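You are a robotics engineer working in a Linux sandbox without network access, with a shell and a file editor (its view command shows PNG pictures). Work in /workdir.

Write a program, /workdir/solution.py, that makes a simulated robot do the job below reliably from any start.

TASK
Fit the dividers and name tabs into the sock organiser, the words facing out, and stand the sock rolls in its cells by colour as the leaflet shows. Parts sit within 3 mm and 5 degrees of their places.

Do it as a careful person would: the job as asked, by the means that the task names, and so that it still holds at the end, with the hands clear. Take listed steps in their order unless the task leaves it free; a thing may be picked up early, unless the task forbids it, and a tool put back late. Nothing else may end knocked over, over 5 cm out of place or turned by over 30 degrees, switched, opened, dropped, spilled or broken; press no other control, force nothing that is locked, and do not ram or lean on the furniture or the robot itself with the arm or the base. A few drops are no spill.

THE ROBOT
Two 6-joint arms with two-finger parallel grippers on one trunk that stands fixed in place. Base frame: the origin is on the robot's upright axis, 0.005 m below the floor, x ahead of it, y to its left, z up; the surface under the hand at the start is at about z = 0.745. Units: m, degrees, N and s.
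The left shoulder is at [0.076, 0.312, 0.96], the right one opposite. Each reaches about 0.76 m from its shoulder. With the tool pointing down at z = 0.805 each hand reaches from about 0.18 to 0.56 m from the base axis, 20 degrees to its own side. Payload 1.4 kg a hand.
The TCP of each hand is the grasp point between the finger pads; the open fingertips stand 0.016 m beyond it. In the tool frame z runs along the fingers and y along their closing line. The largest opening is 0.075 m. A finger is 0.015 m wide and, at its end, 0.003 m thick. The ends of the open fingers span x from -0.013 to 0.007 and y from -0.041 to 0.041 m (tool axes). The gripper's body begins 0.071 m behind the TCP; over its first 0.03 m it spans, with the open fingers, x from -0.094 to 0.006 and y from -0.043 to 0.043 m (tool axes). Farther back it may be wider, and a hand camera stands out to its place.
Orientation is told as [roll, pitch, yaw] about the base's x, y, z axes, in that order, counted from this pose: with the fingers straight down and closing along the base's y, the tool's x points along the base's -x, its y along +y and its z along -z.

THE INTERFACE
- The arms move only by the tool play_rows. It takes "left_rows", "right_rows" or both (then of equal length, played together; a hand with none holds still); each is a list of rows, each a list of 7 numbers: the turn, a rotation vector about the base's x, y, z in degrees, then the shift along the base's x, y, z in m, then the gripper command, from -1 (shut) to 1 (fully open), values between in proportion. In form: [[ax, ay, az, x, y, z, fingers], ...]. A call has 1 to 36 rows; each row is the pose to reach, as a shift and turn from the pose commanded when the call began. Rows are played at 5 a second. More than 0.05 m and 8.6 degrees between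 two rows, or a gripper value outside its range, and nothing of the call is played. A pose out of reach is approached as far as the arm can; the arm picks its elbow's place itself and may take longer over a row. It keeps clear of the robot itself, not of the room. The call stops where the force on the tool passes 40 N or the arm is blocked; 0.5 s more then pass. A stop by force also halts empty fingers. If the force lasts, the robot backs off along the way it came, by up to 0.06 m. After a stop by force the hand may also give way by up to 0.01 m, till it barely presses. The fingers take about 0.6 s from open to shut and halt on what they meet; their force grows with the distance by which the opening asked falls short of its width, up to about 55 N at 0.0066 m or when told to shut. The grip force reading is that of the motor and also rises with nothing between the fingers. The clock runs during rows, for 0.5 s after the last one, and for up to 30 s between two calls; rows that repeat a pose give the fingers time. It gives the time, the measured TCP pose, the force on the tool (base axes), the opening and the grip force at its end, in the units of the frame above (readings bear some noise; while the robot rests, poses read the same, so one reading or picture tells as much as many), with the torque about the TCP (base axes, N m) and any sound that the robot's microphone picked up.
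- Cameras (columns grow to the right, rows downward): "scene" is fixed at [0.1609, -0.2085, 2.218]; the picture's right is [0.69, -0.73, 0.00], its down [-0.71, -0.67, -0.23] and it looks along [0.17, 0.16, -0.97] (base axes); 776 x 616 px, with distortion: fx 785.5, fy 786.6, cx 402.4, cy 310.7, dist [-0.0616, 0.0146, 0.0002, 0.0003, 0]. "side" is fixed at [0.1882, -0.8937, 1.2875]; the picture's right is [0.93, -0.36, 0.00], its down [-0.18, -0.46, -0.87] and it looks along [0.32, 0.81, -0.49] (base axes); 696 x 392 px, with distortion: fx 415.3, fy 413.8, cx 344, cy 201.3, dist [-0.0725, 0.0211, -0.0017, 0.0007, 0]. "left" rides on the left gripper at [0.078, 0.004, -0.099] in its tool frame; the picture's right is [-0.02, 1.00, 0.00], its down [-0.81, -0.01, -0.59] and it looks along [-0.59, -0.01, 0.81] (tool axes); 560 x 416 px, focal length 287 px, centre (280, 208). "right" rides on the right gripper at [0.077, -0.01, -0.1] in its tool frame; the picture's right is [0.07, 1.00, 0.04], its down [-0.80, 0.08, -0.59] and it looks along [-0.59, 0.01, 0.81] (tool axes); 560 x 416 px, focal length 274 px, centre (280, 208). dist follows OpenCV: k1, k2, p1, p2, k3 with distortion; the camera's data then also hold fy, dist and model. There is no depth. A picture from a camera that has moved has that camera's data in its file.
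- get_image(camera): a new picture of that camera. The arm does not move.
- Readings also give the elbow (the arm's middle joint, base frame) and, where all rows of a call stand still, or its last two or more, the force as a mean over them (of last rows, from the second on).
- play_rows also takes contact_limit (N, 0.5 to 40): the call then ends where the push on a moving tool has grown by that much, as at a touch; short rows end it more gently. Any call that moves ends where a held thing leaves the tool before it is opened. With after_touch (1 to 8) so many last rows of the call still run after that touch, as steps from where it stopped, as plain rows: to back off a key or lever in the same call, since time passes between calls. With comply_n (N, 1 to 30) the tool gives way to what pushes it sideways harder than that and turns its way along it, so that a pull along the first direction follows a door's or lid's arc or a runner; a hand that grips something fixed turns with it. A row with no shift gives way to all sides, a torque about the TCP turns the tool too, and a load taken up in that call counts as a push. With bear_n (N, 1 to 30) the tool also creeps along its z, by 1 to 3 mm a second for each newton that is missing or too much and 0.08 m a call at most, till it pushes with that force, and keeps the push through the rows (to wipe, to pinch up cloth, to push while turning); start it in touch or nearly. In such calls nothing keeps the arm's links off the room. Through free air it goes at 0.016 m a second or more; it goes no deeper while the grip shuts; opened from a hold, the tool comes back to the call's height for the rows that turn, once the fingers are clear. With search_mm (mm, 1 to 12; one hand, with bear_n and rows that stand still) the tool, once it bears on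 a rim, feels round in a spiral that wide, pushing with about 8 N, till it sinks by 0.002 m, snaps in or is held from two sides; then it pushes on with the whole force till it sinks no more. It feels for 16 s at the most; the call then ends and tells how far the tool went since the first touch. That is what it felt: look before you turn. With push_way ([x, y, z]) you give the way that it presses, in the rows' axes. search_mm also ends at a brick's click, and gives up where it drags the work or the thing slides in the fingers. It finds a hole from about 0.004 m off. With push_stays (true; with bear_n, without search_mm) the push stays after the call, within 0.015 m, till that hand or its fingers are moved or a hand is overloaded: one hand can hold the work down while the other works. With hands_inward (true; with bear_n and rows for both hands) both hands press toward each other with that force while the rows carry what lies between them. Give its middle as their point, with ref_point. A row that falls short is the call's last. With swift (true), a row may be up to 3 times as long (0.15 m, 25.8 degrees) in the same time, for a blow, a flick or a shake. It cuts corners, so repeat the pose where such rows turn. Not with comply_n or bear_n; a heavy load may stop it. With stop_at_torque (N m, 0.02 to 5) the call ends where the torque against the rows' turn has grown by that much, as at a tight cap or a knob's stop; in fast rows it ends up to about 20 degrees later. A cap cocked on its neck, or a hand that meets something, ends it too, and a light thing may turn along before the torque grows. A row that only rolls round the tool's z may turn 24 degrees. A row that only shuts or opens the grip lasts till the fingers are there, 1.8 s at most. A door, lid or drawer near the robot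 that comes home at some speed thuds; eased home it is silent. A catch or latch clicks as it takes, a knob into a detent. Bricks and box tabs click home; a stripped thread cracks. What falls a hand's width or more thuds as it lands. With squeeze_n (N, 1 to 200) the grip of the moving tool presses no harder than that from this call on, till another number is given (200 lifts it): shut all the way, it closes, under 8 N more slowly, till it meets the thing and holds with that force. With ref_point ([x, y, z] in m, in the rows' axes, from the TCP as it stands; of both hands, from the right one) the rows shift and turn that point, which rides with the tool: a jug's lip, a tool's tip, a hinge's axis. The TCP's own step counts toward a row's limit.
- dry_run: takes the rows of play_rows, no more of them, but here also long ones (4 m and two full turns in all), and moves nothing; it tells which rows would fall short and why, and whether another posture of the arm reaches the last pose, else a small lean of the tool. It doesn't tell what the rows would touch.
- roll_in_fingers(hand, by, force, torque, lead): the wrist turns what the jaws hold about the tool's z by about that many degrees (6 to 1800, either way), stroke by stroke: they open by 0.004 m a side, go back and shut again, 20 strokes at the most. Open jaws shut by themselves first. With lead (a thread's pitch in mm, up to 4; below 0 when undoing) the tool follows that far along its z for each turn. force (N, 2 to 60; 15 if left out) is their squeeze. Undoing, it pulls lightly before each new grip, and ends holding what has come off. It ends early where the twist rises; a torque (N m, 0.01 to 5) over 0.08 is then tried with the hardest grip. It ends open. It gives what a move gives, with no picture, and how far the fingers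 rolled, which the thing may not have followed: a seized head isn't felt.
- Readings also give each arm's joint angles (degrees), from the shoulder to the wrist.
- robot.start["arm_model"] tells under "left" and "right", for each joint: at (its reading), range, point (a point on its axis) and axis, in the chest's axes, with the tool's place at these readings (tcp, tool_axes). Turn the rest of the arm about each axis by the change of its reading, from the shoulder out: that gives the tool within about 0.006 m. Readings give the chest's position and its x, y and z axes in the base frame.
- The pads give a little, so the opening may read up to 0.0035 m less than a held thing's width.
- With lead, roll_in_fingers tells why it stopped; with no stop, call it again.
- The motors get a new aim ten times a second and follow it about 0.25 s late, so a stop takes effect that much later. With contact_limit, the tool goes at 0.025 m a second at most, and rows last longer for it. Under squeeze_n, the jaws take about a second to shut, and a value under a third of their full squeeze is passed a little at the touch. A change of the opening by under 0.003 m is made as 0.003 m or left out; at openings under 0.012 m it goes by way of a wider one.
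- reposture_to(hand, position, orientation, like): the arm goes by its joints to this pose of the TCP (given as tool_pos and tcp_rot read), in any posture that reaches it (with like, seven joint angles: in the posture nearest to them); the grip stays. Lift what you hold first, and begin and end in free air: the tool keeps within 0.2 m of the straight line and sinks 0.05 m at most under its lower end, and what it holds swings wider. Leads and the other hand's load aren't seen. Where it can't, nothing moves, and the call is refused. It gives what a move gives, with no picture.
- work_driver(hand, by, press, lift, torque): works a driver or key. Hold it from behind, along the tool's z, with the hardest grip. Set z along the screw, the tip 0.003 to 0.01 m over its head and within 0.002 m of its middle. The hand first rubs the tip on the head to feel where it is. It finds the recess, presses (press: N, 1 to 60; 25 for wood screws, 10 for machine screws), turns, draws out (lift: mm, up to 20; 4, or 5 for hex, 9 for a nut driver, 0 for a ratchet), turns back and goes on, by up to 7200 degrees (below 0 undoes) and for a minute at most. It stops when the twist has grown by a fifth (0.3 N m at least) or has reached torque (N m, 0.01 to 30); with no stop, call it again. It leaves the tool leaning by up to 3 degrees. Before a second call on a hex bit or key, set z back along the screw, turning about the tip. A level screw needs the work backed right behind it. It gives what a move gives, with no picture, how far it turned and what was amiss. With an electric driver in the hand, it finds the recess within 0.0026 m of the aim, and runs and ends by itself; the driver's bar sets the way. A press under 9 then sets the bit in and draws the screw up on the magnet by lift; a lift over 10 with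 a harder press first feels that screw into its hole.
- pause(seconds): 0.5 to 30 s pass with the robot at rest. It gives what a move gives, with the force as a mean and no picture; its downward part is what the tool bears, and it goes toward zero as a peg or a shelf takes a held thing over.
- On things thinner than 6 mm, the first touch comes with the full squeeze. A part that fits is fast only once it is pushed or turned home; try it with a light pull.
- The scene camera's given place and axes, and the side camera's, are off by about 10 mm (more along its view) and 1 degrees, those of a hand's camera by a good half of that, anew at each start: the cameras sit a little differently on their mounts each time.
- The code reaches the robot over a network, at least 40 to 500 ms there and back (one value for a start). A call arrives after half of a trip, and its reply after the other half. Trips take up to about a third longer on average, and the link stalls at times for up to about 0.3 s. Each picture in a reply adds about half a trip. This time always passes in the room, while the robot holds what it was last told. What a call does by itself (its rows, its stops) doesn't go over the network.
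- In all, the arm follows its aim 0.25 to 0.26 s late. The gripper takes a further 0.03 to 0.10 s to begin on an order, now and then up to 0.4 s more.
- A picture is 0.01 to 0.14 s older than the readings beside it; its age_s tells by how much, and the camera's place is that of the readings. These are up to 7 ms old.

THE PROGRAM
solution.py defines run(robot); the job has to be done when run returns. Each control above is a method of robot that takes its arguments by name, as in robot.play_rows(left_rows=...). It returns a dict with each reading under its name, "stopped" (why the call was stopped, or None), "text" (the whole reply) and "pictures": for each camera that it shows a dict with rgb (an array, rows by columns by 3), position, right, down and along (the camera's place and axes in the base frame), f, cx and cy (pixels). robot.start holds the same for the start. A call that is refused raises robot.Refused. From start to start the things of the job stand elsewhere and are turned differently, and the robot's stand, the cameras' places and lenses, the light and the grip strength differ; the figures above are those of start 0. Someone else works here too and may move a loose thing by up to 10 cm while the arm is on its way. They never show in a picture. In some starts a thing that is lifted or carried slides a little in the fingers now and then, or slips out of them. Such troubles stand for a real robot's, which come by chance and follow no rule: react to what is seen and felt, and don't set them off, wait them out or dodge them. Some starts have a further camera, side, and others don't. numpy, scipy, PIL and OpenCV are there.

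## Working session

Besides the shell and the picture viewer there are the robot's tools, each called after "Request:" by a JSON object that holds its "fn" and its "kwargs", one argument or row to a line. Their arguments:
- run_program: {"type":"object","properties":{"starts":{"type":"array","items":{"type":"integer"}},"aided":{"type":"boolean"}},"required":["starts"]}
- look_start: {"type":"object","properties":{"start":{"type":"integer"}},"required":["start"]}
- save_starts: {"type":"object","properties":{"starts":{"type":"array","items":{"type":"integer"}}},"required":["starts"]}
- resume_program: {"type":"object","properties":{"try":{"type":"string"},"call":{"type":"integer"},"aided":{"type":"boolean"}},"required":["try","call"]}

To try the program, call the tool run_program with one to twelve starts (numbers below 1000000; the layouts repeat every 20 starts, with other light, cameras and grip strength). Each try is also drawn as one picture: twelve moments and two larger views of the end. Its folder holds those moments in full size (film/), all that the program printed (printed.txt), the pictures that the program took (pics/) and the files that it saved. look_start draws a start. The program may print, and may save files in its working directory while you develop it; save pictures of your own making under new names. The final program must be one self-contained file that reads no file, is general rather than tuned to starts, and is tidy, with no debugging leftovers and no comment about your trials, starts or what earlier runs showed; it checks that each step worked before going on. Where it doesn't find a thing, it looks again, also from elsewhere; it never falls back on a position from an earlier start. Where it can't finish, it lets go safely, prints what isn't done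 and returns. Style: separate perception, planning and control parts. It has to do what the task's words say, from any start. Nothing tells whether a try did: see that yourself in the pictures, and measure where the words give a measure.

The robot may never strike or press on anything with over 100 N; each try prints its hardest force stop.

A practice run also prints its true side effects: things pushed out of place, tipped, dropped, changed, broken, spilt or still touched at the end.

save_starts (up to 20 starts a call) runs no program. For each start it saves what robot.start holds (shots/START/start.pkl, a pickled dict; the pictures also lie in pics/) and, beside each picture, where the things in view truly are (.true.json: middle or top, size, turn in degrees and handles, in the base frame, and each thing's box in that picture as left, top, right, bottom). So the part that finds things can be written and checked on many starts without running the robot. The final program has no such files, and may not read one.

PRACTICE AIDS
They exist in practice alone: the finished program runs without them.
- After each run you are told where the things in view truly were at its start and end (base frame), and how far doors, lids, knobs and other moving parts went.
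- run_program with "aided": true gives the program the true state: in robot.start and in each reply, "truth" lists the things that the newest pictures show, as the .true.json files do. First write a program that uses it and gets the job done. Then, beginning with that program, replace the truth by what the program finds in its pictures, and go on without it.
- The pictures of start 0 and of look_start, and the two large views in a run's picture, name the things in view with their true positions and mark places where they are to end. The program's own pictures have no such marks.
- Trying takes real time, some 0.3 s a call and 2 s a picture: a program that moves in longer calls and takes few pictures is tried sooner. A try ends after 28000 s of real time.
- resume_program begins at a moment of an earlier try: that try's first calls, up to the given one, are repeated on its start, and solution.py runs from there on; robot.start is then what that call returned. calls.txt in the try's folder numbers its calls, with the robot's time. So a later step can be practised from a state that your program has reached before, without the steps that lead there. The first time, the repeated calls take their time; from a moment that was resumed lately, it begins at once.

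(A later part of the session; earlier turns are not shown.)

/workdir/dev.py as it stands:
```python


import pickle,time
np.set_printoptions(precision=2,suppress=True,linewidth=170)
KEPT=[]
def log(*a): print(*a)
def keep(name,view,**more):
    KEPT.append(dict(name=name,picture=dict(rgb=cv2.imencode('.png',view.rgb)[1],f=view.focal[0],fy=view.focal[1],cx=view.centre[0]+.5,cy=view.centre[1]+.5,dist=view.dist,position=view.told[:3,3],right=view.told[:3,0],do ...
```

```bash
cd /workdir && cat src/c_shape.py src/e_fit.py; python3 build.py final; wc -l solution.py; for n in 120 130 140; do awk -v n=$n 'length>n' solution.py | wc -l; done
```

```text
def block(xs, ys, zs):
    """Corners of a box, from its bounds in millimetres."""
    return np.array(list(itertools.product(xs, ys, zs)), float) * MM


def prism(outline, axis, bounds):
    """Corners of a flat outline drawn out along an axis, from millimetres."""
    return np.array([np.insert(np.array(p, float), axis, b) for p in outline for b in bounds]) * MM


class Shape:
    """A rigid body made of convex pieces, with points sampled along its sharp edges unless it is only a rough likeness."""

    SPACING = 1.0 * MM
    OUTLOOKS = directions(500)
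    WOBBLE = 0.0

    def __init__(self, pieces, rough=False):
        self.pieces = pieces
        hulls = [ConvexHull(p) for p in pieces]
        self.planes = [np.unique(h.equations.round(6), axis=0) for h in hulls]
        self.bounds = np.array([(p.min(axis=0), p.max(axis=0)) for p in pieces])
        self.corners = np.concatenate(pieces)
        self.radius = np.linalg.norm(self.corners, axis=1).max()
        self.faces = np.concatenate([h.points[h.simplices] for h in hulls])
        self.points = self.tangents = np.zeros((0, 3))
        if not rough:
            self._sample_edges([line for h in hulls for line in self._creases(h)])

    @staticmethod
    def _creases(hull):
        for i, neighbours in enumerate(hull.neighbors):
            for j in neighbours:
                if j > i and hull.equations[i, :3] @ hull.equations[j, :3] < 0.95:
                    yield hull.points[np.intersect1d(hull.simplices[i], hull.simplices[j])]

    def _sample_edges(self, lines):
        points, tangents = [], []
        for a, b in lines:
            n = round(np.linalg.norm(b - a) / self.SPACING)
            if n >= 2:
                points.append(a + (np.arange(n)[:, None] + 0.5) / n * (b - a))
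                tangents.append(np.tile(unit(b - a), (n, 1)))
        points, tangents = np.concatenate(points), np.concatenate(tangents)
        u = unit(np.cross(tangents, (0.37, 0.59, 0.72)))
        v = np.cross(tangents, u)
        around = np.array([self.distance(points + 0.15 * MM * (np.cos(a) * u + np.sin(a) * v), MM) < 0
                           for a in np.arange(16) * np.pi / 8 + 0.1]).sum(axis=0)
        sharp = (around != 8) & (around != 16)
        self.points, self.tangents = points[sharp], tangents[sharp]

    def edges(self, eye):
        """The points and tangents of the edges that an eye could see."""
        return self.points, self.tangents

    @functools.cache
    def skin(self, spacing):
        """Points that cover the surface."""
        points = []
        for a, b, c in self.faces:
            n = int(max(np.linalg.norm([b - a, c - b, a - c], axis=1)) / spacing * 2) + 2
            i, j = np.triu_indices(n)
            points.append(a + (i[:, None] * (c - b) + j[:, None] * (b - a)) / (n - 1))
        points = np.concatenate([self.corners, self.points] + points)
        tree, free = cKDTree(points), np.ones(len(points), bool)
        for k in range(len(points)):
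            if free[k]:
                free[tree.query_ball_point(points[k], 0.8 * spacing)] = False
                free[k] = True
        return points[free]

    def core(self):
        """Points within the body."""
        rng = np.random.default_rng(0)
        return np.concatenate([rng.dirichlet(np.full(len(piece), 2 / len(piece)), 100) @ piece for piece in self.pieces])

    @functools.cache
    def aspect(self, index, count=48):
        """A few edge points, their tangents and as many surface points, as seen from one of the usual directions."""
        toward = self.OUTLOOKS[index]
        skin = self.skin(0.003)
        skin = skin[~self.hides(toward, skin)]
        skin = skin[np.random.default_rng(0).permutation(len(skin))[np.arange(count) % len(skin)]] * 0.85
        points, tangents = self.edges(toward)
        seen = np.flatnonzero(~self.hides(toward, points))
        run = np.cumsum(np.linalg.norm(np.cross(tangents[seen], toward), axis=1))
        pick = seen[np.searchsorted(run, (np.arange(count) + 0.5) / count * run[-1])]
        return np.array([points[pick], tangents[pick], skin])

    def distance(self, points, limit):
        """How far points lie outside the body (negative inside), told up to a limit."""
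        out = np.full(len(points), limit)
        near = np.flatnonzero(np.all((points > self.bounds[:, 0].min(axis=0) - limit)
                                     & (points < self.bounds[:, 1].max(axis=0) + limit), axis=1))
        close = points[near]
        for planes, (low, high) in zip(self.planes, self.bounds) if len(near) else ():
            hit = near[np.all((close > low - limit) & (close < high + limit), axis=1)]
            if len(hit):
                out[hit] = np.minimum(out[hit], (points[hit] @ planes[:, :3].T + planes[:, 3]).max(axis=1))
        return out

    def travel(self, a, b):
        """How far the body's farthest corner goes from one pose to another."""
        return np.linalg.norm(apply(a, self.corners) - apply(b, self.corners), axis=1).max()

    def hides(self, eye, points):
        """Which points the body hides from an eye."""
        rays = points - eye
        reach = 1 - 0.6 * MM / np.linalg.norm(rays, axis=1)
        hidden = np.zeros(len(points), bool)
        for planes in self.planes:
            rate = planes[:, :3] @ rays.T
            rate[rate == 0] = 1e-12
            at = -(planes[:, :3] @ eye + planes[:, 3] + 0.02 * MM)[:, None] / rate
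            enter = np.where(rate < 0, at, 0).max(axis=0)
            hidden |= enter < np.minimum(np.where(rate > 0, at, 1).min(axis=0), reach)
        return hidden


class Drum(Shape):
    """A cylinder about z with chamfered ends and a slightly uneven outline, from millimetres."""

    WOBBLE = 1.0 * MM

    def __init__(self, radius, height, end_radius, side_height):
        angles = np.arange(32) * np.pi / 16
        rings = [(r, s * h / 2) for r, h in ((radius, side_height), (end_radius, height)) for s in (-1, 1)]
        super().__init__([np.array([(r * np.cos(a), r * np.sin(a), z) for r, z in rings for a in angles]) * MM])
        self.side = lattice([radius], [0], np.arange(-side_height / 2, side_height / 2)) * MM

    def edges(self, eye):
        aside = np.arccos(min(self.side[0, 0] / max(np.hypot(eye[0], eye[1]), MM), 1))
        lines = [self.side @ rot(Z * (np.arctan2(eye[1], eye[0]) + s * aside)).T for s in (-1, 1)]
        return np.concatenate([self.points] + lines), np.concatenate([self.tangents, np.tile(Z, (2 * len(self.side), 1))])


@dataclass(eq=False)
class Thing:
    kind: str
    shape: Shape
    pose: np.ndarray
    colour: str = ""
    found: bool = True
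    tint: complex = 0j

    def __str__(self):
        return f"{self.colour} {self.kind}".strip()


class View:
    """One picture, with its camera's lens and pose and the parts of the robot that may stand in its way."""

    DIRECTIONS = 12
    EIGHTHS = np.arange(256, dtype=np.float32) / 8

    def __init__(self, picture):
        self.rgb = np.ascontiguousarray(picture["rgb"], dtype=np.uint8)
        self.size = np.array(self.rgb.shape[1::-1])
        self.focal = np.array([picture["f"], picture.get("fy", picture["f"])], float)
        self.centre = np.array([picture["cx"], picture["cy"]]) - 0.5
        self.dist = np.array(picture.get("dist", np.zeros(5)), float)
        axes = np.array([picture["right"], picture["down"], picture["along"]]).T
        self.told = pose(picture["position"], rot(rotvec(axes)))
        self.pose = self.told
        self.blocked = np.zeros(self.rgb.shape[:2], np.uint8)
        self.burnt = cv2.erode((self.rgb.min(axis=2) > 244).astype(np.uint8), disc(2))
        self.tones = cv2.GaussianBlur(np.sqrt(self.rgb.astype(np.float32) + 20) * 24, (0, 0), 0.7)
        steps = np.linalg.norm(self.tones[::3, 2:] - self.tones[::3, :-2], axis=2) / 2
        self.grain = max(float(np.median(steps)), 0.6)

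    def pixels(self, local):
        """Picture places of points given in the camera's axes."""
        depth = np.maximum(local[..., 2], 0.01)
        x, y = local[..., 0] / depth, local[..., 1] / depth
        if self.dist.any():
            k1, k2, p1, p2, k3 = self.dist
            r = np.minimum(x * x + y * y, 2.0)
            scale = 1 + r * (k1 + r * (k2 + r * k3))
            x, y = (x * scale + 2 * p1 * x * y + p2 * (r + 2 * x * x),
                    y * scale + 2 * p2 * x * y + p1 * (r + 2 * y * y))
        return np.stack([x, y], axis=-1) * self.focal + self.centre

    def project(self, points):
        return self.pixels(apply(inv(self.pose), points))

    def onto(self, pixels, height):
        """Where the rays through pixels meet a level plane."""
        lens = np.array([[self.focal[0], 0, self.centre[0]], [0, self.focal[1], self.centre[1]], [0, 0, 1]])
        flat = cv2.undistortPoints(np.array(pixels, float).reshape(-1, 1, 2), lens, self.dist)[:, 0]
        rays = np.c_[flat, np.ones(len(flat))] @ self.pose[:3, :3].T
        return self.pose[:3, 3] + rays * ((height - self.pose[2, 3]) / np.minimum(rays[:, 2], -1e-3))[:, None]

    def shows(self, pixels, border=3):
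        inside = np.all((pixels >= border) & (pixels <= self.size - 1 - border), axis=-1)
        at = np.clip(np.rint(pixels), 0, self.size - 1).astype(int)
        return inside & (self.blocked[at[..., 1], at[..., 0]] == 0)

    def sample(self, image, pixels):
        flat = pixels.reshape(len(pixels), -1, 2).astype(np.float32)
        values = cv2.remap(image, flat, None, cv2.INTER_LINEAR, borderMode=cv2.BORDER_REPLICATE)
        return values.reshape(pixels.shape[:-1] + image.shape[2:])

    def silhouette(self, things, grow=0):
        mask = np.zeros(self.rgb.shape[:2], np.uint8)
        for thing in things:
            for piece in thing.shape.pieces:
                local = apply(inv(self.pose) @ thing.pose, piece)
                if local[:, 2].max() > 0.02:
                    corners = np.rint(np.clip(self.pixels(local), -4000, 4000) * 8).astype(np.int32)
                    cv2.fillConvexPoly(mask, cv2.convexHull(corners), 1, shift=3)
        return cv2.dilate(mask, disc(grow)) if grow else mask

    @classmethod
    def bins(cls, along):
        return np.rint(np.arctan2(along[..., 0], -along[..., 1]) / np.pi * cls.DIRECTIONS).astype(int) % cls.DIRECTIONS

    def oddness(self):
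        """How much (0 to 1) each pixel's colour, whatever its brightness, differs from its surroundings."""
        ratio = np.log((cv2.GaussianBlur(self.rgb, (0, 0), 0.7) + np.float32(12)) / (cv2.medianBlur(self.rgb, 75) + np.float32(12)))
        return np.tanh(ratio.std(axis=2) / 0.115)

    def edge_maps(self):
        """For each direction of a normal, every pixel's distance to the nearest such edge, in eighths of a pixel."""
        smooth = cv2.GaussianBlur(self.tones, (0, 0), 0.7)
        gx, gy = (cv2.Sobel(smooth, cv2.CV_32F, *order) / 8 for order in ((1, 0), (0, 1)))
        xx, xy, yy = (gx * gx).sum(axis=2), (gx * gy).sum(axis=2), (gy * gy).sum(axis=2)
        angle, strength = np.arctan2(2 * xy, xx - yy) / 2, np.sqrt(xx + yy) / self.grain * 50
        edges = cv2.Canny((strength * np.cos(angle)).astype(np.int16), (strength * np.sin(angle)).astype(np.int16),
                          90, 170, L2gradient=True) > 0
        bins = np.rint(angle / np.pi * self.DIRECTIONS * 2).astype(np.int16)
        others = (~edges | ((bins - 2 * k + 2) % (2 * self.DIRECTIONS) > 4) for k in range(self.DIRECTIONS))
        return np.array([cv2.convertScaleAbs(cv2.distanceTransform(mask.astype(np.uint8), cv2.DIST_L2, 3), alpha=8) for mask in others])


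def disc(radius):
    return cv2.getStructuringElement(cv2.MORPH_ELLIPSE, (2 * radius + 1, 2 * radius + 1))


class Sighting:
    """The edges of one thing that one view should show where it isn't overexposed, and the picture's edges found beside them."""

    def __init__(self, view, thing, others, spacing=3.0, marks=None):
        self.view, self.thing = view, thing
        eye = apply(inv(thing.pose), view.pose[:3, 3])
        self.points, self.tangents = marks or thing.shape.edges(eye)
        self.wobble = thing.shape.WOBBLE * view.focal[0] / max(np.linalg.norm(eye), 0.1)
        local, pixels, along = self.seen_from(inv(view.pose) @ thing.pose)
        thinned = np.arange(len(local)) * 0.618034 % 1 < np.linalg.norm(along, axis=1) / spacing
        index = np.flatnonzero(view.shows(pixels) & (local[:, 2] > 0.03) & thinned)
        index = index[view.burnt[tuple(np.rint(pixels[index, ::-1]).astype(int).T)] == 0]
        for other in dict.fromkeys([thing, *others]):
            if len(index):
                extent = view.project(apply(other.pose, other.shape.corners))
                behind = np.all((pixels[index] > extent.min(axis=0) - 2) & (pixels[index] < extent.max(axis=0) + 2), axis=1)
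                if behind.any():
                    back = inv(other.pose)
                    behind[behind] = other.shape.hides(apply(back, view.pose[:3, 3]),
                                                       apply(back @ thing.pose, self.points[index[behind]]))
                    index = index[~behind]
        self.points, self.tangents = self.points[index], self.tangents[index]

    def __len__(self):
        return len(self.points)

    def seen_from(self, relative, every=1):
        """Camera points, pixels and the edges' run in the picture, for one or many poses of the thing in the camera."""
        turn = np.swapaxes(relative[..., :3, :3], -1, -2)
        local = self.points[::every] @ turn + relative[..., None, :3, 3]
        pixels = self.view.pixels(local)
        return local, pixels, self.view.pixels(local + self.tangents[::every] @ turn * Shape.SPACING) - pixels

    def agreement(self, relative, blur, most=160):
        """How well (0 to 1) the edges lie on like edges of the picture, for each of many poses."""
        _, pixels, along = self.seen_from(relative, len(self) // most + 1)
        at = np.clip(np.rint(pixels), 0, self.view.size - 1).astype(int)
        near = (1 / (1 + (View.EIGHTHS / blur) ** 2))[self.view.edge_maps[View.bins(along), at[..., 1], at[..., 0]]]
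        return np.where(self.view.shows(pixels), near, 0.3).mean(axis=-1)

    def measure(self, radius):
        """Finds the strongest steps of colour across each edge point."""
        view = self.view
        _, self.origins, along = self.seen_from(inv(view.pose) @ self.thing.pose)
        along = unit(along)
        self.normals = along[:, ::-1] * (1, -1)
        offsets = np.arange(-radius - 1.5, radius + 1.6, 0.5)
        line = self.origins[:, None] + offsets[:, None] * self.normals[:, None]
        profile = sum(view.sample(view.tones, line + k * along[:, None]) for k in (-1.3, 0, 1.3)) / 3
        step = np.linalg.norm(profile[:, 3:] - profile[:, :-3], axis=2) / 1.5 / view.grain
        before, here, after = step[:, :-2], step[:, 1:-1], step[:, 2:]
        peaks = np.where((here >= before) & (here > after) & (here > 1.6), here, 0)
        places = offsets[2:-3] + 0.25 + 0.25 * (before - after) / np.minimum(before - 2 * here + after, -1e-6)
        best = np.argsort(-peaks, axis=1)[:, :3]
        self.offsets = np.take_along_axis(places, best, axis=1)
        strength = np.take_along_axis(peaks, best, axis=1)
        self.quality = strength ** 2 / (strength ** 2 + 16)

    def residuals(self, spread):
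        """Pixel misses, their weights, and how they change with the camera's pose and with the thing's."""
        relative = inv(self.view.pose) @ self.thing.pose
        local = apply(relative, self.points)
        misses = ((self.view.pixels(local) - self.origins) * self.normals).sum(axis=1)[:, None] - self.offsets
        weights = self.quality / (1 + (misses / spread) ** 2) ** 2
        pick = np.arange(len(self)), weights.argmax(axis=1)
        across = self.normals * self.view.focal / local[:, 2:]
        pull = np.c_[across, -(across * local[:, :2]).sum(axis=1) / local[:, 2]]
        own = pull @ relative[:3, :3]
        return misses[pick], weights[pick], -np.c_[pull, np.cross(local, pull)], np.c_[own, np.cross(self.points, own)]


def spread(x, y, z, about_x, about_y, about_z):
    """A pose's covariance in its own axes, from deviations in millimetres and degrees."""
    return np.diag(np.square([x * MM, y * MM, z * MM, about_x * DEG, about_y * DEG, about_z * DEG]))


def carried_over(covariance, t):
    """From one pose's covariance, that of a second pose which is fixed at t in the first."""
    turn, lever = t[:3, :3].T, np.cross(t[:3, 3], np.eye(3))
    change = np.block([[turn, turn @ lever], [0 * turn, turn]])
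    return change @ covariance @ change.T


@dataclass
class Fit:
    CLUTTER = 0.35

    covariance: dict
    matches: dict

    def _weights(self, subject):
        return np.concatenate([[0.0]] + [w for pair, w in self.matches.items() if subject is None or subject in pair])

    def expected(self, subject=None):
        return len(self._weights(subject))

    def support(self, subject=None):
        """The share of the expected edge points that were found, and their number."""
        return self._weights(subject).mean(), self._weights(subject).sum()

    def merit(self, subject=None):
        """How many more edge points were found than clutter would give."""
        return (self._weights(subject) - self.CLUTTER).sum()

    def rank(self, discount=0.0):
        """For choosing among poses of one thing. The points of one view err together, so they count by the root of their number."""
        return sum(((1 - discount) * w.mean() - self.CLUTTER) * np.sqrt(len(w)) for w in self.matches.values())


def refine(priors, pairs, scenery, radii=(4, 2, 1.5), spacing=3.0):
    """Moves the views and things in priors ({subject: (mean pose, covariance)}) till the edges of the pairs fit."""
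    slots = {subject: slice(6 * k, 6 * k + 6) for k, subject in enumerate(priors)}
    size = 6 * len(slots)
    for radius in radii:
        sightings = [s for s in (Sighting(view, thing, scenery, spacing) for view, thing in pairs) if len(s)]
        for s in sightings:
            s.measure(round(2 * np.hypot(radius, s.wobble)) / 2)
        for width in np.array([1, 0.8, 0.6, 0.5, 0.5]) * radius + 0.25:
            normal, slope, matches = np.zeros((size, size)), np.zeros(size), {}
            for subject, (mean, covariance) in priors.items():
                weight = np.linalg.inv(covariance)
                normal[slots[subject], slots[subject]] = weight
                slope[slots[subject]] = weight @ between(mean, subject.pose)
            for s in sightings:
                misses, weights, *changes = s.residuals(np.hypot(width, s.wobble))
                matches[s.view, s.thing] = weights
                jacobian = np.zeros((len(s), size))
                for subject, change in zip((s.view, s.thing), changes):
                    if subject in slots:
                        jacobian[:, slots[subject]] = change
                weighted = jacobian.T * weights / (width ** 2 + s.wobble ** 2)
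                normal += weighted @ jacobian
                slope += weighted @ misses
            step = -np.linalg.solve(normal, slope)
            for subject, slot in slots.items():
                subject.pose = nudged(subject.pose, step[slot])
    covariance = np.linalg.inv(normal)
    return Fit({subject: covariance[slot, slot] for subject, slot in slots.items()}, matches)


def search(subject, guesses, jitter, sightings, blurs, keep=4):
    """The few best of many guessed poses of a view or thing, improved by shaking them ever less."""
    root = np.linalg.cholesky(jitter)
    sightings = [s for s in sightings if len(s)]
    total = sum(map(len, sightings))

    def score(poses, blur):
        return sum((len(s) * s.agreement(inv(poses) @ s.thing.pose if s.view is subject else inv(s.view.pose) @ poses,
                                         blur, 1 + 200 * len(s) // total) for s in sightings), np.zeros(poses.shape[:-2]))

    scores = np.concatenate([score(guesses[k:k + 1000], blurs[0]) for k in range(0, len(guesses), 1000)])
    best = guesses[np.argsort(-scores)[:10 * keep]]
    for blur, count in zip(blurs, np.geomspace(8 * keep, keep, len(blurs)).round().astype(int)):
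        for _ in range(2):
            steps = CHANCE.normal(size=(len(best), 24, 6)) @ root.T * blur / blurs[0]
            steps[:, 0] = 0
            brood = nudged(best[:, None], steps)
            scores = score(brood, blur)
            best = brood[np.arange(len(best)), scores.argmax(axis=1)]
        best = best[np.argsort(-scores.max(axis=1))[:count]]
    return best


class Chart:
    """A view's evidence for unknown things, laid out on a level plane, where sliding a shape over the table is a mere shift.

    Its layers tell the nearness of unexplained edges for each direction, and lastly how oddly coloured each spot is.
    """

    CELL, HEIGHT = 1.5 * MM, 0.02
    CORNER, CELLS = np.array([-0.4, -0.8]), np.array([620, 1070])

    def __init__(self, view, known):
        self.view, self.eye = view, view.pose[:3, 3]
        spots = lattice(*(a + np.arange(n) * self.CELL for a, n in zip(self.CORNER, self.CELLS)), [self.HEIGHT])
        spots = apply(inv(view.pose), spots).reshape(*self.CELLS, 3).astype(np.float32)
        pixels = view.pixels(spots).astype(np.float32)
        shown, miss = view.shows(pixels), 8 * np.maximum(np.float32(2 * MM * view.focal[0]) / np.maximum(spots[..., 2], 0.1), 1.2)
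        nearness = (1 / (1 + (view.sample(edges, pixels) / miss) ** 2) for edges in self._unexplained(known))
        layers = itertools.chain((near - 0.7 * (cv2.blur(near, (27, 27)) - 0.2) for near in nearness), [view.sample(view.oddness, pixels)])
        self.layers = np.array([np.where(shown, cv2.convertScaleAbs(np.maximum(layer, 0), alpha=255), np.uint8(90)) for layer in layers])

    def _unexplained(self, known):
        explained = np.zeros(self.view.edge_maps.shape, np.uint8)
        for thing in known:
            _, pixels, along = Sighting(self.view, thing, known, 1).seen_from(inv(self.view.pose) @ thing.pose)
            columns, rows = np.rint(pixels).astype(int).T
            explained[(View.bins(along) + np.arange(-1, 2)[:, None]) % View.DIRECTIONS, rows, columns] = 3 * 8
        return np.maximum(self.view.edge_maps, [cv2.dilate(layer, disc(2)) for layer in explained])

    def _address(self, points):
        rays = points - self.eye
        spots = self.eye[:2] + rays[..., :2] * (self.HEIGHT - self.eye[2]) / np.minimum(rays[..., 2:], -MM)
        return (np.rint(np.clip((spots - self.CORNER) / self.CELL, 0, self.CELLS - 1)) @ (self.CELLS[1], 1)).astype(np.int32)

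    def sweep(self, shape, turns, places, colourful=False):
        """How well a shape fits, for each of many rotations (rows) at each of many nearby places (columns)."""
        centre = places.mean(axis=0)
        aspects = np.array([shape.aspect(int(index)) for index in ((self.eye - centre) @ turns @ Shape.OUTLOOKS.T).argmax(axis=1)])
        points, tangents, skin = np.moveaxis(aspects @ np.swapaxes(turns, 1, 2)[:, None], 1, 0)
        layers = View.bins(self.view.project(centre + points + tangents * MM) - self.view.project(centre + points))
        probes = self._address(centre + points) + (layers * self.layers[0].size).astype(np.int32)
        if colourful:
            probes = np.hstack([probes, self._address(centre + skin[:, ::3]) + View.DIRECTIONS * self.layers[0].size])
        shifts, which = np.unique(self._address(places) - self._address(centre), return_inverse=True)
        sums = [self.layers.take(some[..., None] + shifts, mode="clip").sum(axis=1, dtype=np.uint16)
                for some in np.array_split(probes, len(probes) * len(shifts) // 20000 + 1)]
        return np.concatenate(sums)[:, which] / np.float32(255 * probes.shape[1])


2390 solution.py
89
27
4
```

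```bash
cd /workdir && cat build.py && wc -l src/*.py solution.py && for f in src/*.py; do echo "== $f"; head -8 $f; done
```

```text
import glob,sys,re
src=''.join(open(f).read() for f in sorted(glob.glob('src/*.py')))
dev=open('dev.py').read()
open('sol.py','w').write(src+dev)
if len(sys.argv)>1:
    if sys.argv[1]=='final':
        out=re.sub(r'(?m)^\s*(log|keep)\(.*\n','',src).rstrip()+'\n'
    else: out=src+dev+''.join('\n\n'+open(f).read() for f in sys.argv[1:] if f!='dev')
    open('solution.py','w').write(out)
   114 src/a_geom.py
    68 src/b_kin.py
   150 src/c_shape.py
   113 src/d_models.py
   301 src/e_fit.py
   226 src/f_find.py
   121 src/g_calib.py
   205 src/h_space.py
   235 src/i_plan.py
    93 src/j_goal.py
   160 src/k_arm.py
   182 src/l_crew.py
    80 src/l_scout.py
   214 src/m_move.py
   153 src/n_job.py
  2390 solution.py
  4805 total
== src/a_geom.py
import contextlib
import functools
import itertools
from dataclasses import dataclass

import cv2
import numpy as np
from scipy import ndimage
== src/b_kin.py
class Kinematics:
    """One arm's chain. Its joints are counted: swing, shoulder, elbow, wrist pitch, wrist lean, roll."""

    READ = [0, 1, 3, 4, 5, 6]
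    SQUARE = np.radians([0, 0, 90, 90, 90, 0])
    AXES = np.array([Z, Y, Y, Y, X, Z])

    def __init__(self, start, side):
== src/c_shape.py
def block(xs, ys, zs):
    """Corners of a box, from its bounds in millimetres."""
    return np.array(list(itertools.product(xs, ys, zs)), float) * MM


def prism(outline, axis, bounds):
    """Corners of a flat outline drawn out along an axis, from millimetres."""
    return np.array([np.insert(np.array(p, float), axis, b) for p in outline for b in bounds]) * MM
== src/d_models.py
# =============================================================================
# Perception: models of the things and of the robot, in the tray's frame
# =============================================================================

TABLE = -6 * MM
PITCH = 67.0
ROW_GAPS = (-PITCH, 0.0, PITCH)
COLUMN_GAPS = (-PITCH / 2, PITCH / 2)
== src/e_fit.py
class View:
    """One picture, with its camera's lens and pose and the parts of the robot that may stand in its way."""

    DIRECTIONS = 12
    EIGHTHS = np.arange(256, dtype=np.float32) / 8

    def __init__(self, picture):
        self.rgb = np.ascontiguousarray(picture["rgb"], dtype=np.uint8)
== src/f_find.py
PLAUSIBLE = 0.42
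TRAY_COLOUR = (1, 0.86, 0.78)
WOOD = (30, 0.45)
TINTS = {"red sock roll": (356, 0.6), "pink sock roll": (335, 0.35), "yellow sock roll": (40, 0.63),
         "white sock roll": (0, 0.1), "teal sock roll": (194, 0.46), "blue sock roll": (231, 0.48),
         "orange name tab": (21, 0.66), "yellow name tab": (38, 0.63), "green name tab": (119, 0.4)}


== src/g_calib.py
class Calibration:
    """Learns from located pictures where an arm's tool and camera truly are, in the tray's frame.

    Its unknowns: the pose of the arm's foot, the camera's seat, and each joint's zero, sag, play and ripple.
    doubt is about how far off the hand's place may still be, and bias how far the joints' errors move it.
    """

    FOOT, SEAT, ZERO, SAG, PLAY, SINE, COSINE = (slice(6 * k, 6 * k + 6) for k in range(7))
== src/h_space.py
# =============================================================================
# Planning: free space, routes and places to look from
# =============================================================================

class Ground:
    """For every height, how far each spot is sideways from the things that stand higher."""

    CELL = 1.5 * MM
== src/i_plan.py
# =============================================================================
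# Planning: grips, and moves that bring a part to its place
# =============================================================================

def pinches(shape, closing, angles, spots, ahead=6, fee=0):
    """Tool poses, widths and weaknesses of grips that close along one axis of a part, with some spots ahead of the TCP."""
    forward = -Z if closing[2] == 0 else Y
    turns = np.c_[np.cross(closing, forward), closing, forward] @ rot(np.multiply.outer(angles, Y) * DEG)
== src/j_goal.py
STOCK = {"short divider": (0, -0.22, 0), "long divider": (0, -0.3, 0), "name tab": (0, -0.41, 0), "sock roll": (0.05, 0.3, 0)}


@dataclass(eq=False)
class Slot:
    """One place that the leaflet shows, in the organiser's frame."""
    kind: str
    shape: Shape
== src/k_arm.py
# =============================================================================
# Control: the arms
# =============================================================================

class Setback(Exception):
    """A step didn't go as planned; the job looks again and makes a new plan."""


== src/l_crew.py
class Crew:
    """Both arms and the cameras: gets about and looks."""

    PARKED = np.radians([80, 7, 7, -14, 0, 0])

    def __init__(self, robot, scene):
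        self.robot, self.scene = robot, scene
        self.arms = [Arm(robot, "left"), Arm(robot, "right")]
== src/l_scout.py
class Scout:
    """Finds the parts whose places aren't known, with pictures taken while nothing else is being moved."""

    def __init__(self, crew):
        self.crew, self.scene, self.views = crew, crew.scene, []
        for arm in crew.arms:
            crew.park(arm)
        self.overview = crew.take_bearings()
== src/m_move.py
# =============================================================================
# Control: taking a part and setting it down
# =============================================================================

class Transfer:
    """One move of one part, watched by the other hand's camera."""

    HELD_UP = 4 * MM
== src/n_job.py
# =============================================================================
# Control: the job
# =============================================================================

class Job:
    """Works through the leaflet. A misplacement of 1 is the task's limit of 3 mm or 5 degrees."""

    TRIES = 12
```

```bash
cd /workdir && for f in src/*.py; do awk -v f=$f 'length($0)>120 && $0 !~ /^ *(log|keep)\(/ {print f":"NR": "$0}' $f; done
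```

```text
src/b_kin.py:13:         for point, axis, nominal, turn in zip(points, axes, self.AXES, self.SQUARE - np.radians(model["at"])[self.READ]):
src/c_shape.py:12:     """A rigid body made of convex pieces, with points sampled along its sharp edges unless it is only a rough likeness."""
src/c_shape.py:76:         return np.concatenate([rng.dirichlet(np.full(len(piece), 2 / len(piece)), 100) @ piece for piece in self.pieces])
src/c_shape.py:135:         return np.concatenate([self.points] + lines), np.concatenate([self.tangents, np.tile(Z, (2 * len(self.side), 1))])
src/d_models.py:16:         pieces += [block((s * 158.4, s * 165), (-430, 430), (-5, 4.6)), block((-158.4, 158.4), (s * 423.5, s * 430), (-5, 4.6))]
src/d_models.py:24:         pieces += [block((s * 131.5, s * 139.5), (-106, 106), (0, 52)), block((-131.5, 131.5), (s * 98, s * 106), (0, 52))]
src/d_models.py:85:     rings = np.array([[(x, side * y, z) for x in (back, front) for y in (0, thick)] for z, back, front, thick in sections])
src/d_models.py:98:     return [Thing("finger", FINGERS[s], tool @ pose(Y * s * opening / 2)) for s in (-1, 1)] + [Thing("palm", PALM, tool)]
src/d_models.py:108:     limbs = [limb(at[0] - 0.05 * Z, at[1], 0.05), limb(at[1], at[2], 0.05), limb(at[2], apply(frames[2], (0.06, 0, 0.06)), 0.05),
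src/d_models.py:109:              limb(apply(frames[2], (0.06, 0, 0.06)), at[3], 0.042), limb(at[3], apply(frames[3], (0.07, 0, -0.074)), 0.048),
src/e_fit.py:71:         ratio = np.log((cv2.GaussianBlur(self.rgb, (0, 0), 0.7) + np.float32(12)) / (cv2.medianBlur(self.rgb, 75) + np.float32(12)))
src/e_fit.py:85:         return np.array([cv2.convertScaleAbs(cv2.distanceTransform(mask.astype(np.uint8), cv2.DIST_L2, 3), alpha=8) for mask in others])
src/e_fit.py:93:     """The edges of one thing that one view should show where it isn't overexposed, and the picture's edges found beside them."""
src/e_fit.py:107:                 behind = np.all((pixels[index] > extent.min(axis=0) - 2) & (pixels[index] < extent.max(axis=0) + 2), axis=1)
src/e_fit.py:197:         """For choosing among poses of one thing. The points of one view err together, so they count by the root of their number."""
src/e_fit.py:240:                                          blur, 1 + 200 * len(s) // total) for s in sightings), np.zeros(poses.shape[:-2]))
src/e_fit.py:256:     """A view's evidence for unknown things, laid out on a level plane, where sliding a shape over the table is a mere shift.
src/e_fit.py:269:         shown, miss = view.shows(pixels), 8 * np.maximum(np.float32(2 * MM * view.focal[0]) / np.maximum(spots[..., 2], 0.1), 1.2)
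src/e_fit.py:271:         layers = itertools.chain((near - 0.7 * (cv2.blur(near, (27, 27)) - 0.2) for near in nearness), [view.sample(view.oddness, pixels)])
src/e_fit.py:272:         self.layers = np.array([np.where(shown, cv2.convertScaleAbs(np.maximum(layer, 0), alpha=255), np.uint8(90)) for layer in layers])
src/e_fit.py:285:         return (np.rint(np.clip((spots - self.CORNER) / self.CELL, 0, self.CELLS - 1)) @ (self.CELLS[1], 1)).astype(np.int32)
src/e_fit.py:290:         aspects = np.array([shape.aspect(int(index)) for index in ((self.eye - centre) @ turns @ Shape.OUTLOOKS.T).argmax(axis=1)])
src/f_find.py:14:     for place in search(usual, places, spread(3, 3, 8, 0.1, 0.1, 0.5), [Sighting(view, usual, [], 4)], (4, 2.5, 1.5), 8):
src/f_find.py:23:     """The pose in which an overview shows the tray or the organiser; one far from the expected has to fit clearly better."""
src/f_find.py:26:     fits = {near: refine({near: (thing.pose, spread(0.5, 0.5, 0.01, 0.001, 0.001, 0.2))}, [(view, near)], others, (4, 2.5, 1.5)),
src/f_find.py:36:         return refine({view: (expected, 4 * covariance)}, [(view, thing) for thing in landmarks], scenery, (4, 2.5, 1.5, 1), 4), view.pose
src/f_find.py:57:     guesses = search(thing, nudged(expected, steps), jitter, [Sighting(view, thing, scenery) for view in views], (5, 3, 1.5), 3)
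src/f_find.py:77:     """A thing's colour, judged against the tray's, as a complex number: its angle is the hue, its length the saturation."""
src/f_find.py:79:     rgb = np.concatenate([colours(thing, view, scenery, thing.shape.skin(0.002)) / np.median(colours(tray, view, scenery, floor), axis=0)
src/f_find.py:105:     """How far a thing may be from its expected pose: ever wider covariances, each of which has to fit better by the margin."""
src/f_find.py:116:     """Follows a thing within a doubt, which holds in level axes or in those of the tool that has it; gives the credence.
src/f_find.py:125:         results.append((fit.rank(margin * step + intrusion(thing, scenery) / 0.01), credence(thing, views, scenery, fit), thing.pose))
src/f_find.py:160:     return 3 * overlap(thing, scenery) + max(clearances(thing, thing.shape.skin(0.004), scenery).min() - 3 * MM, 0) / 0.03
src/f_find.py:164:     """The rotations in which a shape usually lies on a flat top, or all in which it can, as far as its outline tells them apart."""
src/f_find.py:170:     return np.concatenate([spun(upright, 1.5, 180), spun(flat, 2)]) if thorough else rot(np.arange(-15, 16)[:, None] * DEG * Z)
src/f_find.py:189:         scores[shape.distance(apply(inv(lead), poses[:, :3, 3]), 0.03) < 6 * MM + 0.25 * np.ptp(shape.corners[:, 1])] = 0
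src/f_find.py:194:     """Fits a shape, or the other divider's, to a lead in close views, whichever way it lies; gives the thing and its credence."""
src/g_calib.py:14:                   np.array([0.04, 0.02, 0.02, 0.02, 0.02, 0.04]) * DEG, np.tile([0.02, 0.09, 0.04, 0.1, 0.03, 0.04], 2) * DEG]
src/g_calib.py:44:         """How much farther off the hand's place may be near full stretch, where the readings of a biased arm grow unreliable."""
src/h_space.py:72:     hand = np.array([(-50, 0, -150), (55, 0, -110), (-70, 25, -75), (-70, -25, -75), (-10, 25, -35), (-10, -25, -35)]) * MM
src/h_space.py:106:         around = [self.ground.clearance(points, headroom + 5 * MM), to_shelf(by_base) - 6 * MM, to_stem - 6 * MM, to_front]
src/h_space.py:142:         """What it costs that the straight way between two postures is tight or low; less is asked near the route's ends."""
src/h_space.py:147:         wanted = np.minimum((self.lowest(ends, load)[:, None] + aside - 0.01).min(axis=0), self.cruise + 0.035 * (len(load) > 0))
src/h_space.py:151:         return 6 * max(1 - safety, 0) + 100 * max((wanted - self.lowest(tools, load)).max(), 0) if safety > 0.3 else np.inf
src/h_space.py:156:         raises = np.radians([(0, -up, fold, (up - fold) / 2, 0, 0) for up, fold in ((4, 0), (8, 0), (4, -10), (14, 2), (25, 10))])
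src/h_space.py:159:         q = np.concatenate([lifted[room > 0], *raised, aloft, np.linspace(start, goal, 30) + CHANCE.normal(size=(30, 6)) * 15 * DEG])
src/h_space.py:163:         """Joint vectors that lead freely to the goal, or None. Links between waypoints are checked only as they are needed."""
src/h_space.py:189:         cameras = pose(target - turns[:, :, 2] * CHANCE.uniform(*distances, (count, 1)), turns @ rot(-CHANCE.uniform(14, 22, (count, 1)) * DEG * X))
src/h_space.py:192:         usable = (room > 2 * self.LEAST_ROOM) & self.is_easy(q) & (abs(q[:, 4]) < 55 * DEG) & (self.calibration.stray(q) < MM)
src/i_plan.py:6:     """Tool poses, widths and weaknesses of grips that close along one axis of a part, with some spots ahead of the TCP."""
src/i_plan.py:26:     lift: how far it has to rise to be free; releases: the heights and leans from which it may be let go, with their costs;
src/i_plan.py:58:         seen_aslant, seen_end_on = pinches(ROLL, Y, np.r_[-90:-69:10, -65:-29:5, -20:11:10], spots), pinches(ROLL, Y, [20, 30, 40], spots, fee=0.6)
src/i_plan.py:60:                         np.concatenate([upright, spun(rot(X * np.pi / 2), 45, 180)]), 0.072, falls(0, 3), falls(6, 9, 13, 18), 20)
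src/i_plan.py:63:         by_ends = [pinches(TAB, s * X, angles, lattice([0], [-4, -2, -0.7, 0.7, 2, 4], [2, 5, 7, 9]), 16) for s in (-1, 1)]
src/i_plan.py:64:         by_ridge = [pinches(TAB, s * X, np.arange(-45, 46, 5), lattice([0], [-2, 2], [10.5, 11.5, 12.5, 13.5]), 16, 2) for s in (-1, 1)]
src/i_plan.py:71:     return Handling(by_depth, spun(upright, 180), upright[:0], 0.052, falls(0) + leans((28, 4, 5), (28, 7, 6.5)), falls(5, 10, 15), 200,
src/i_plan.py:97:     tools = shifted(place @ pose(rotation=rot(X * leans)), heights * Z) @ (ways.twins if twins is None else twins)[:, None] @ grips
src/i_plan.py:112:         slack = np.array([np.minimum(space.finger_clearance(lane, wide).min(axis=0), (wide - openings[some]) / 2) for wide in choices])
src/i_plan.py:128:     return Stance(*(values.reshape((-1, len(grips)) + values.shape[3:])[best] for values in (costs, tools, openings, hovers)))
src/i_plan.py:136:     """Free poses in which a part can wait: on the tray's posts or in its racks, and on some well spread, roomy spots."""
src/i_plan.py:139:     places = [place for place in places if np.all(ground.height(apply(place, skin * 1.2)) == bare.height(apply(place, skin * 1.2)))]
src/i_plan.py:141:     room, apart = ground.clearance(spots, -MM) - np.linalg.norm(shape.corners[:, :2], axis=1).max(), np.full(len(spots), 0.2)
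src/i_plan.py:176:         of_arms = [stances(space, self.ways, self.ways.grips, self.ways.widths, place, *releases) for space in self.spaces.values()]
src/j_goal.py:1: STOCK = {"short divider": (0, -0.22, 0), "long divider": (0, -0.3, 0), "name tab": (0, -0.41, 0), "sock roll": (0.05, 0.3, 0)}
src/j_goal.py:67:         """Takes in a sighting of the organiser, which carries its contents along. A small shift has to be seen several times."""
src/j_goal.py:85:         """Counts those of the parts as missing that some close views show gone from their places outside the organiser; gives them."""
src/k_arm.py:66:         fine = np.linalg.solve(change.T @ change + 0.3 * np.eye(6), change.T @ (between(tools[0], self.read_tool) / scale))
src/k_arm.py:102:                                                orientation=list(self.reading("tcp_rot")), like=list(self.reading("joint angles"))))
src/k_arm.py:135:         """Goes straight back up to a free pose, or as far toward it as the arm reaches, also if a stop breaks the way."""
src/l_crew.py:93:         """A located picture from a hand's camera; the arm's calibration learns from it. A doubtful one is checked by an overview."""
src/l_crew.py:126:         refine({view: (expected, 4 * covariance), scene.organiser: (before, spread(0.7, 0.7, 0.01, 0.001, 0.001, 0.25))},
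src/l_crew.py:149:         """Learns an arm's true geometry from unlike views of the tray; the first is taken with the tool pointing down."""
src/l_scout.py:18:                 if framed and np.linalg.norm(ray) < 0.3 + thing.shape.radius and np.all(rays @ unit(ray) < np.cos(25 * DEG)):
src/l_scout.py:26:             return 0.5 * np.minimum(unit(toward)[:, 2], 0.75) - (unit(toward) @ rays.T).max(axis=1, initial=0.4) - np.linalg.norm(toward, axis=1)
src/l_scout.py:51:         likely = [*leads(shape, lying_turns(shape, thorough), charts, spots, radius, scene.organiser, len(wanted) + 5), *holders(shape)]
src/l_scout.py:53:             if len(found) < len(wanted) and overlap(Thing("", shape, lead), scene.standing(scene.tray, scene.organiser) + list(found)) < 0.3:
src/l_scout.py:54:                 views, scenery = self.close_views(Thing("", shape, lead), count) + [self.overview], scene.standing() + list(found)
src/m_move.py:36:         target, points, hand = points.mean(axis=0), points[::len(points) // 30 + 1], hand_parts(stance.hover, self.move.width)
src/m_move.py:40:             seen = [1 - np.any([h.shape.hides(apply(inv(h.pose), eye), apply(inv(h.pose), points)) for h in hand], axis=0).mean()
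src/m_move.py:45:         if not any(self.crew.take_view(self.watcher, target, distances, rating, space) for distances in ((0.22, 0.42), (0.3, 0.48))):
src/m_move.py:57:         """Looks at the part from above; gives the stance for taking it where it now lies, as this arm reckons places."""
src/m_move.py:143:         near, free = (one_of(stances(self.crew.space(arm), ways, inv(arm.held)[None], np.array([self.move.width]), place,
src/m_move.py:156:         """Brings the part over a place, aims till a further look agrees, and sets it down; if it is held up, a little aside."""
src/n_job.py:21:         angle = np.arccos(min(abs(off[2, 2]), 1)) if part.shape is ROLL else gap(handling(part.shape).twins, off)[1].min()
src/n_job.py:49:         """Parts and moves (or None) that lead toward filling a slot, the most useful first; none while a lost part may lie there."""
src/n_job.py:64:             if other is not part and gap(part.pose, other.pose)[0] < 0.15 and self.planner(part, other).move_to(goal.pose):
src/n_job.py:68:         """Brings a part to a slot, and again if it doesn't sit well; less is asked each time that it was set down there."""
src/n_job.py:104:         """The leaflet's order. Among the tabs, those that hang on posts go first, so that the others can be regripped there."""
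src/n_job.py:132:         return shape is SHORT_DIVIDER and any(self.shortfall(slot) < 3 for slot in self.slots if slot.shape is LONG_DIVIDER)
```

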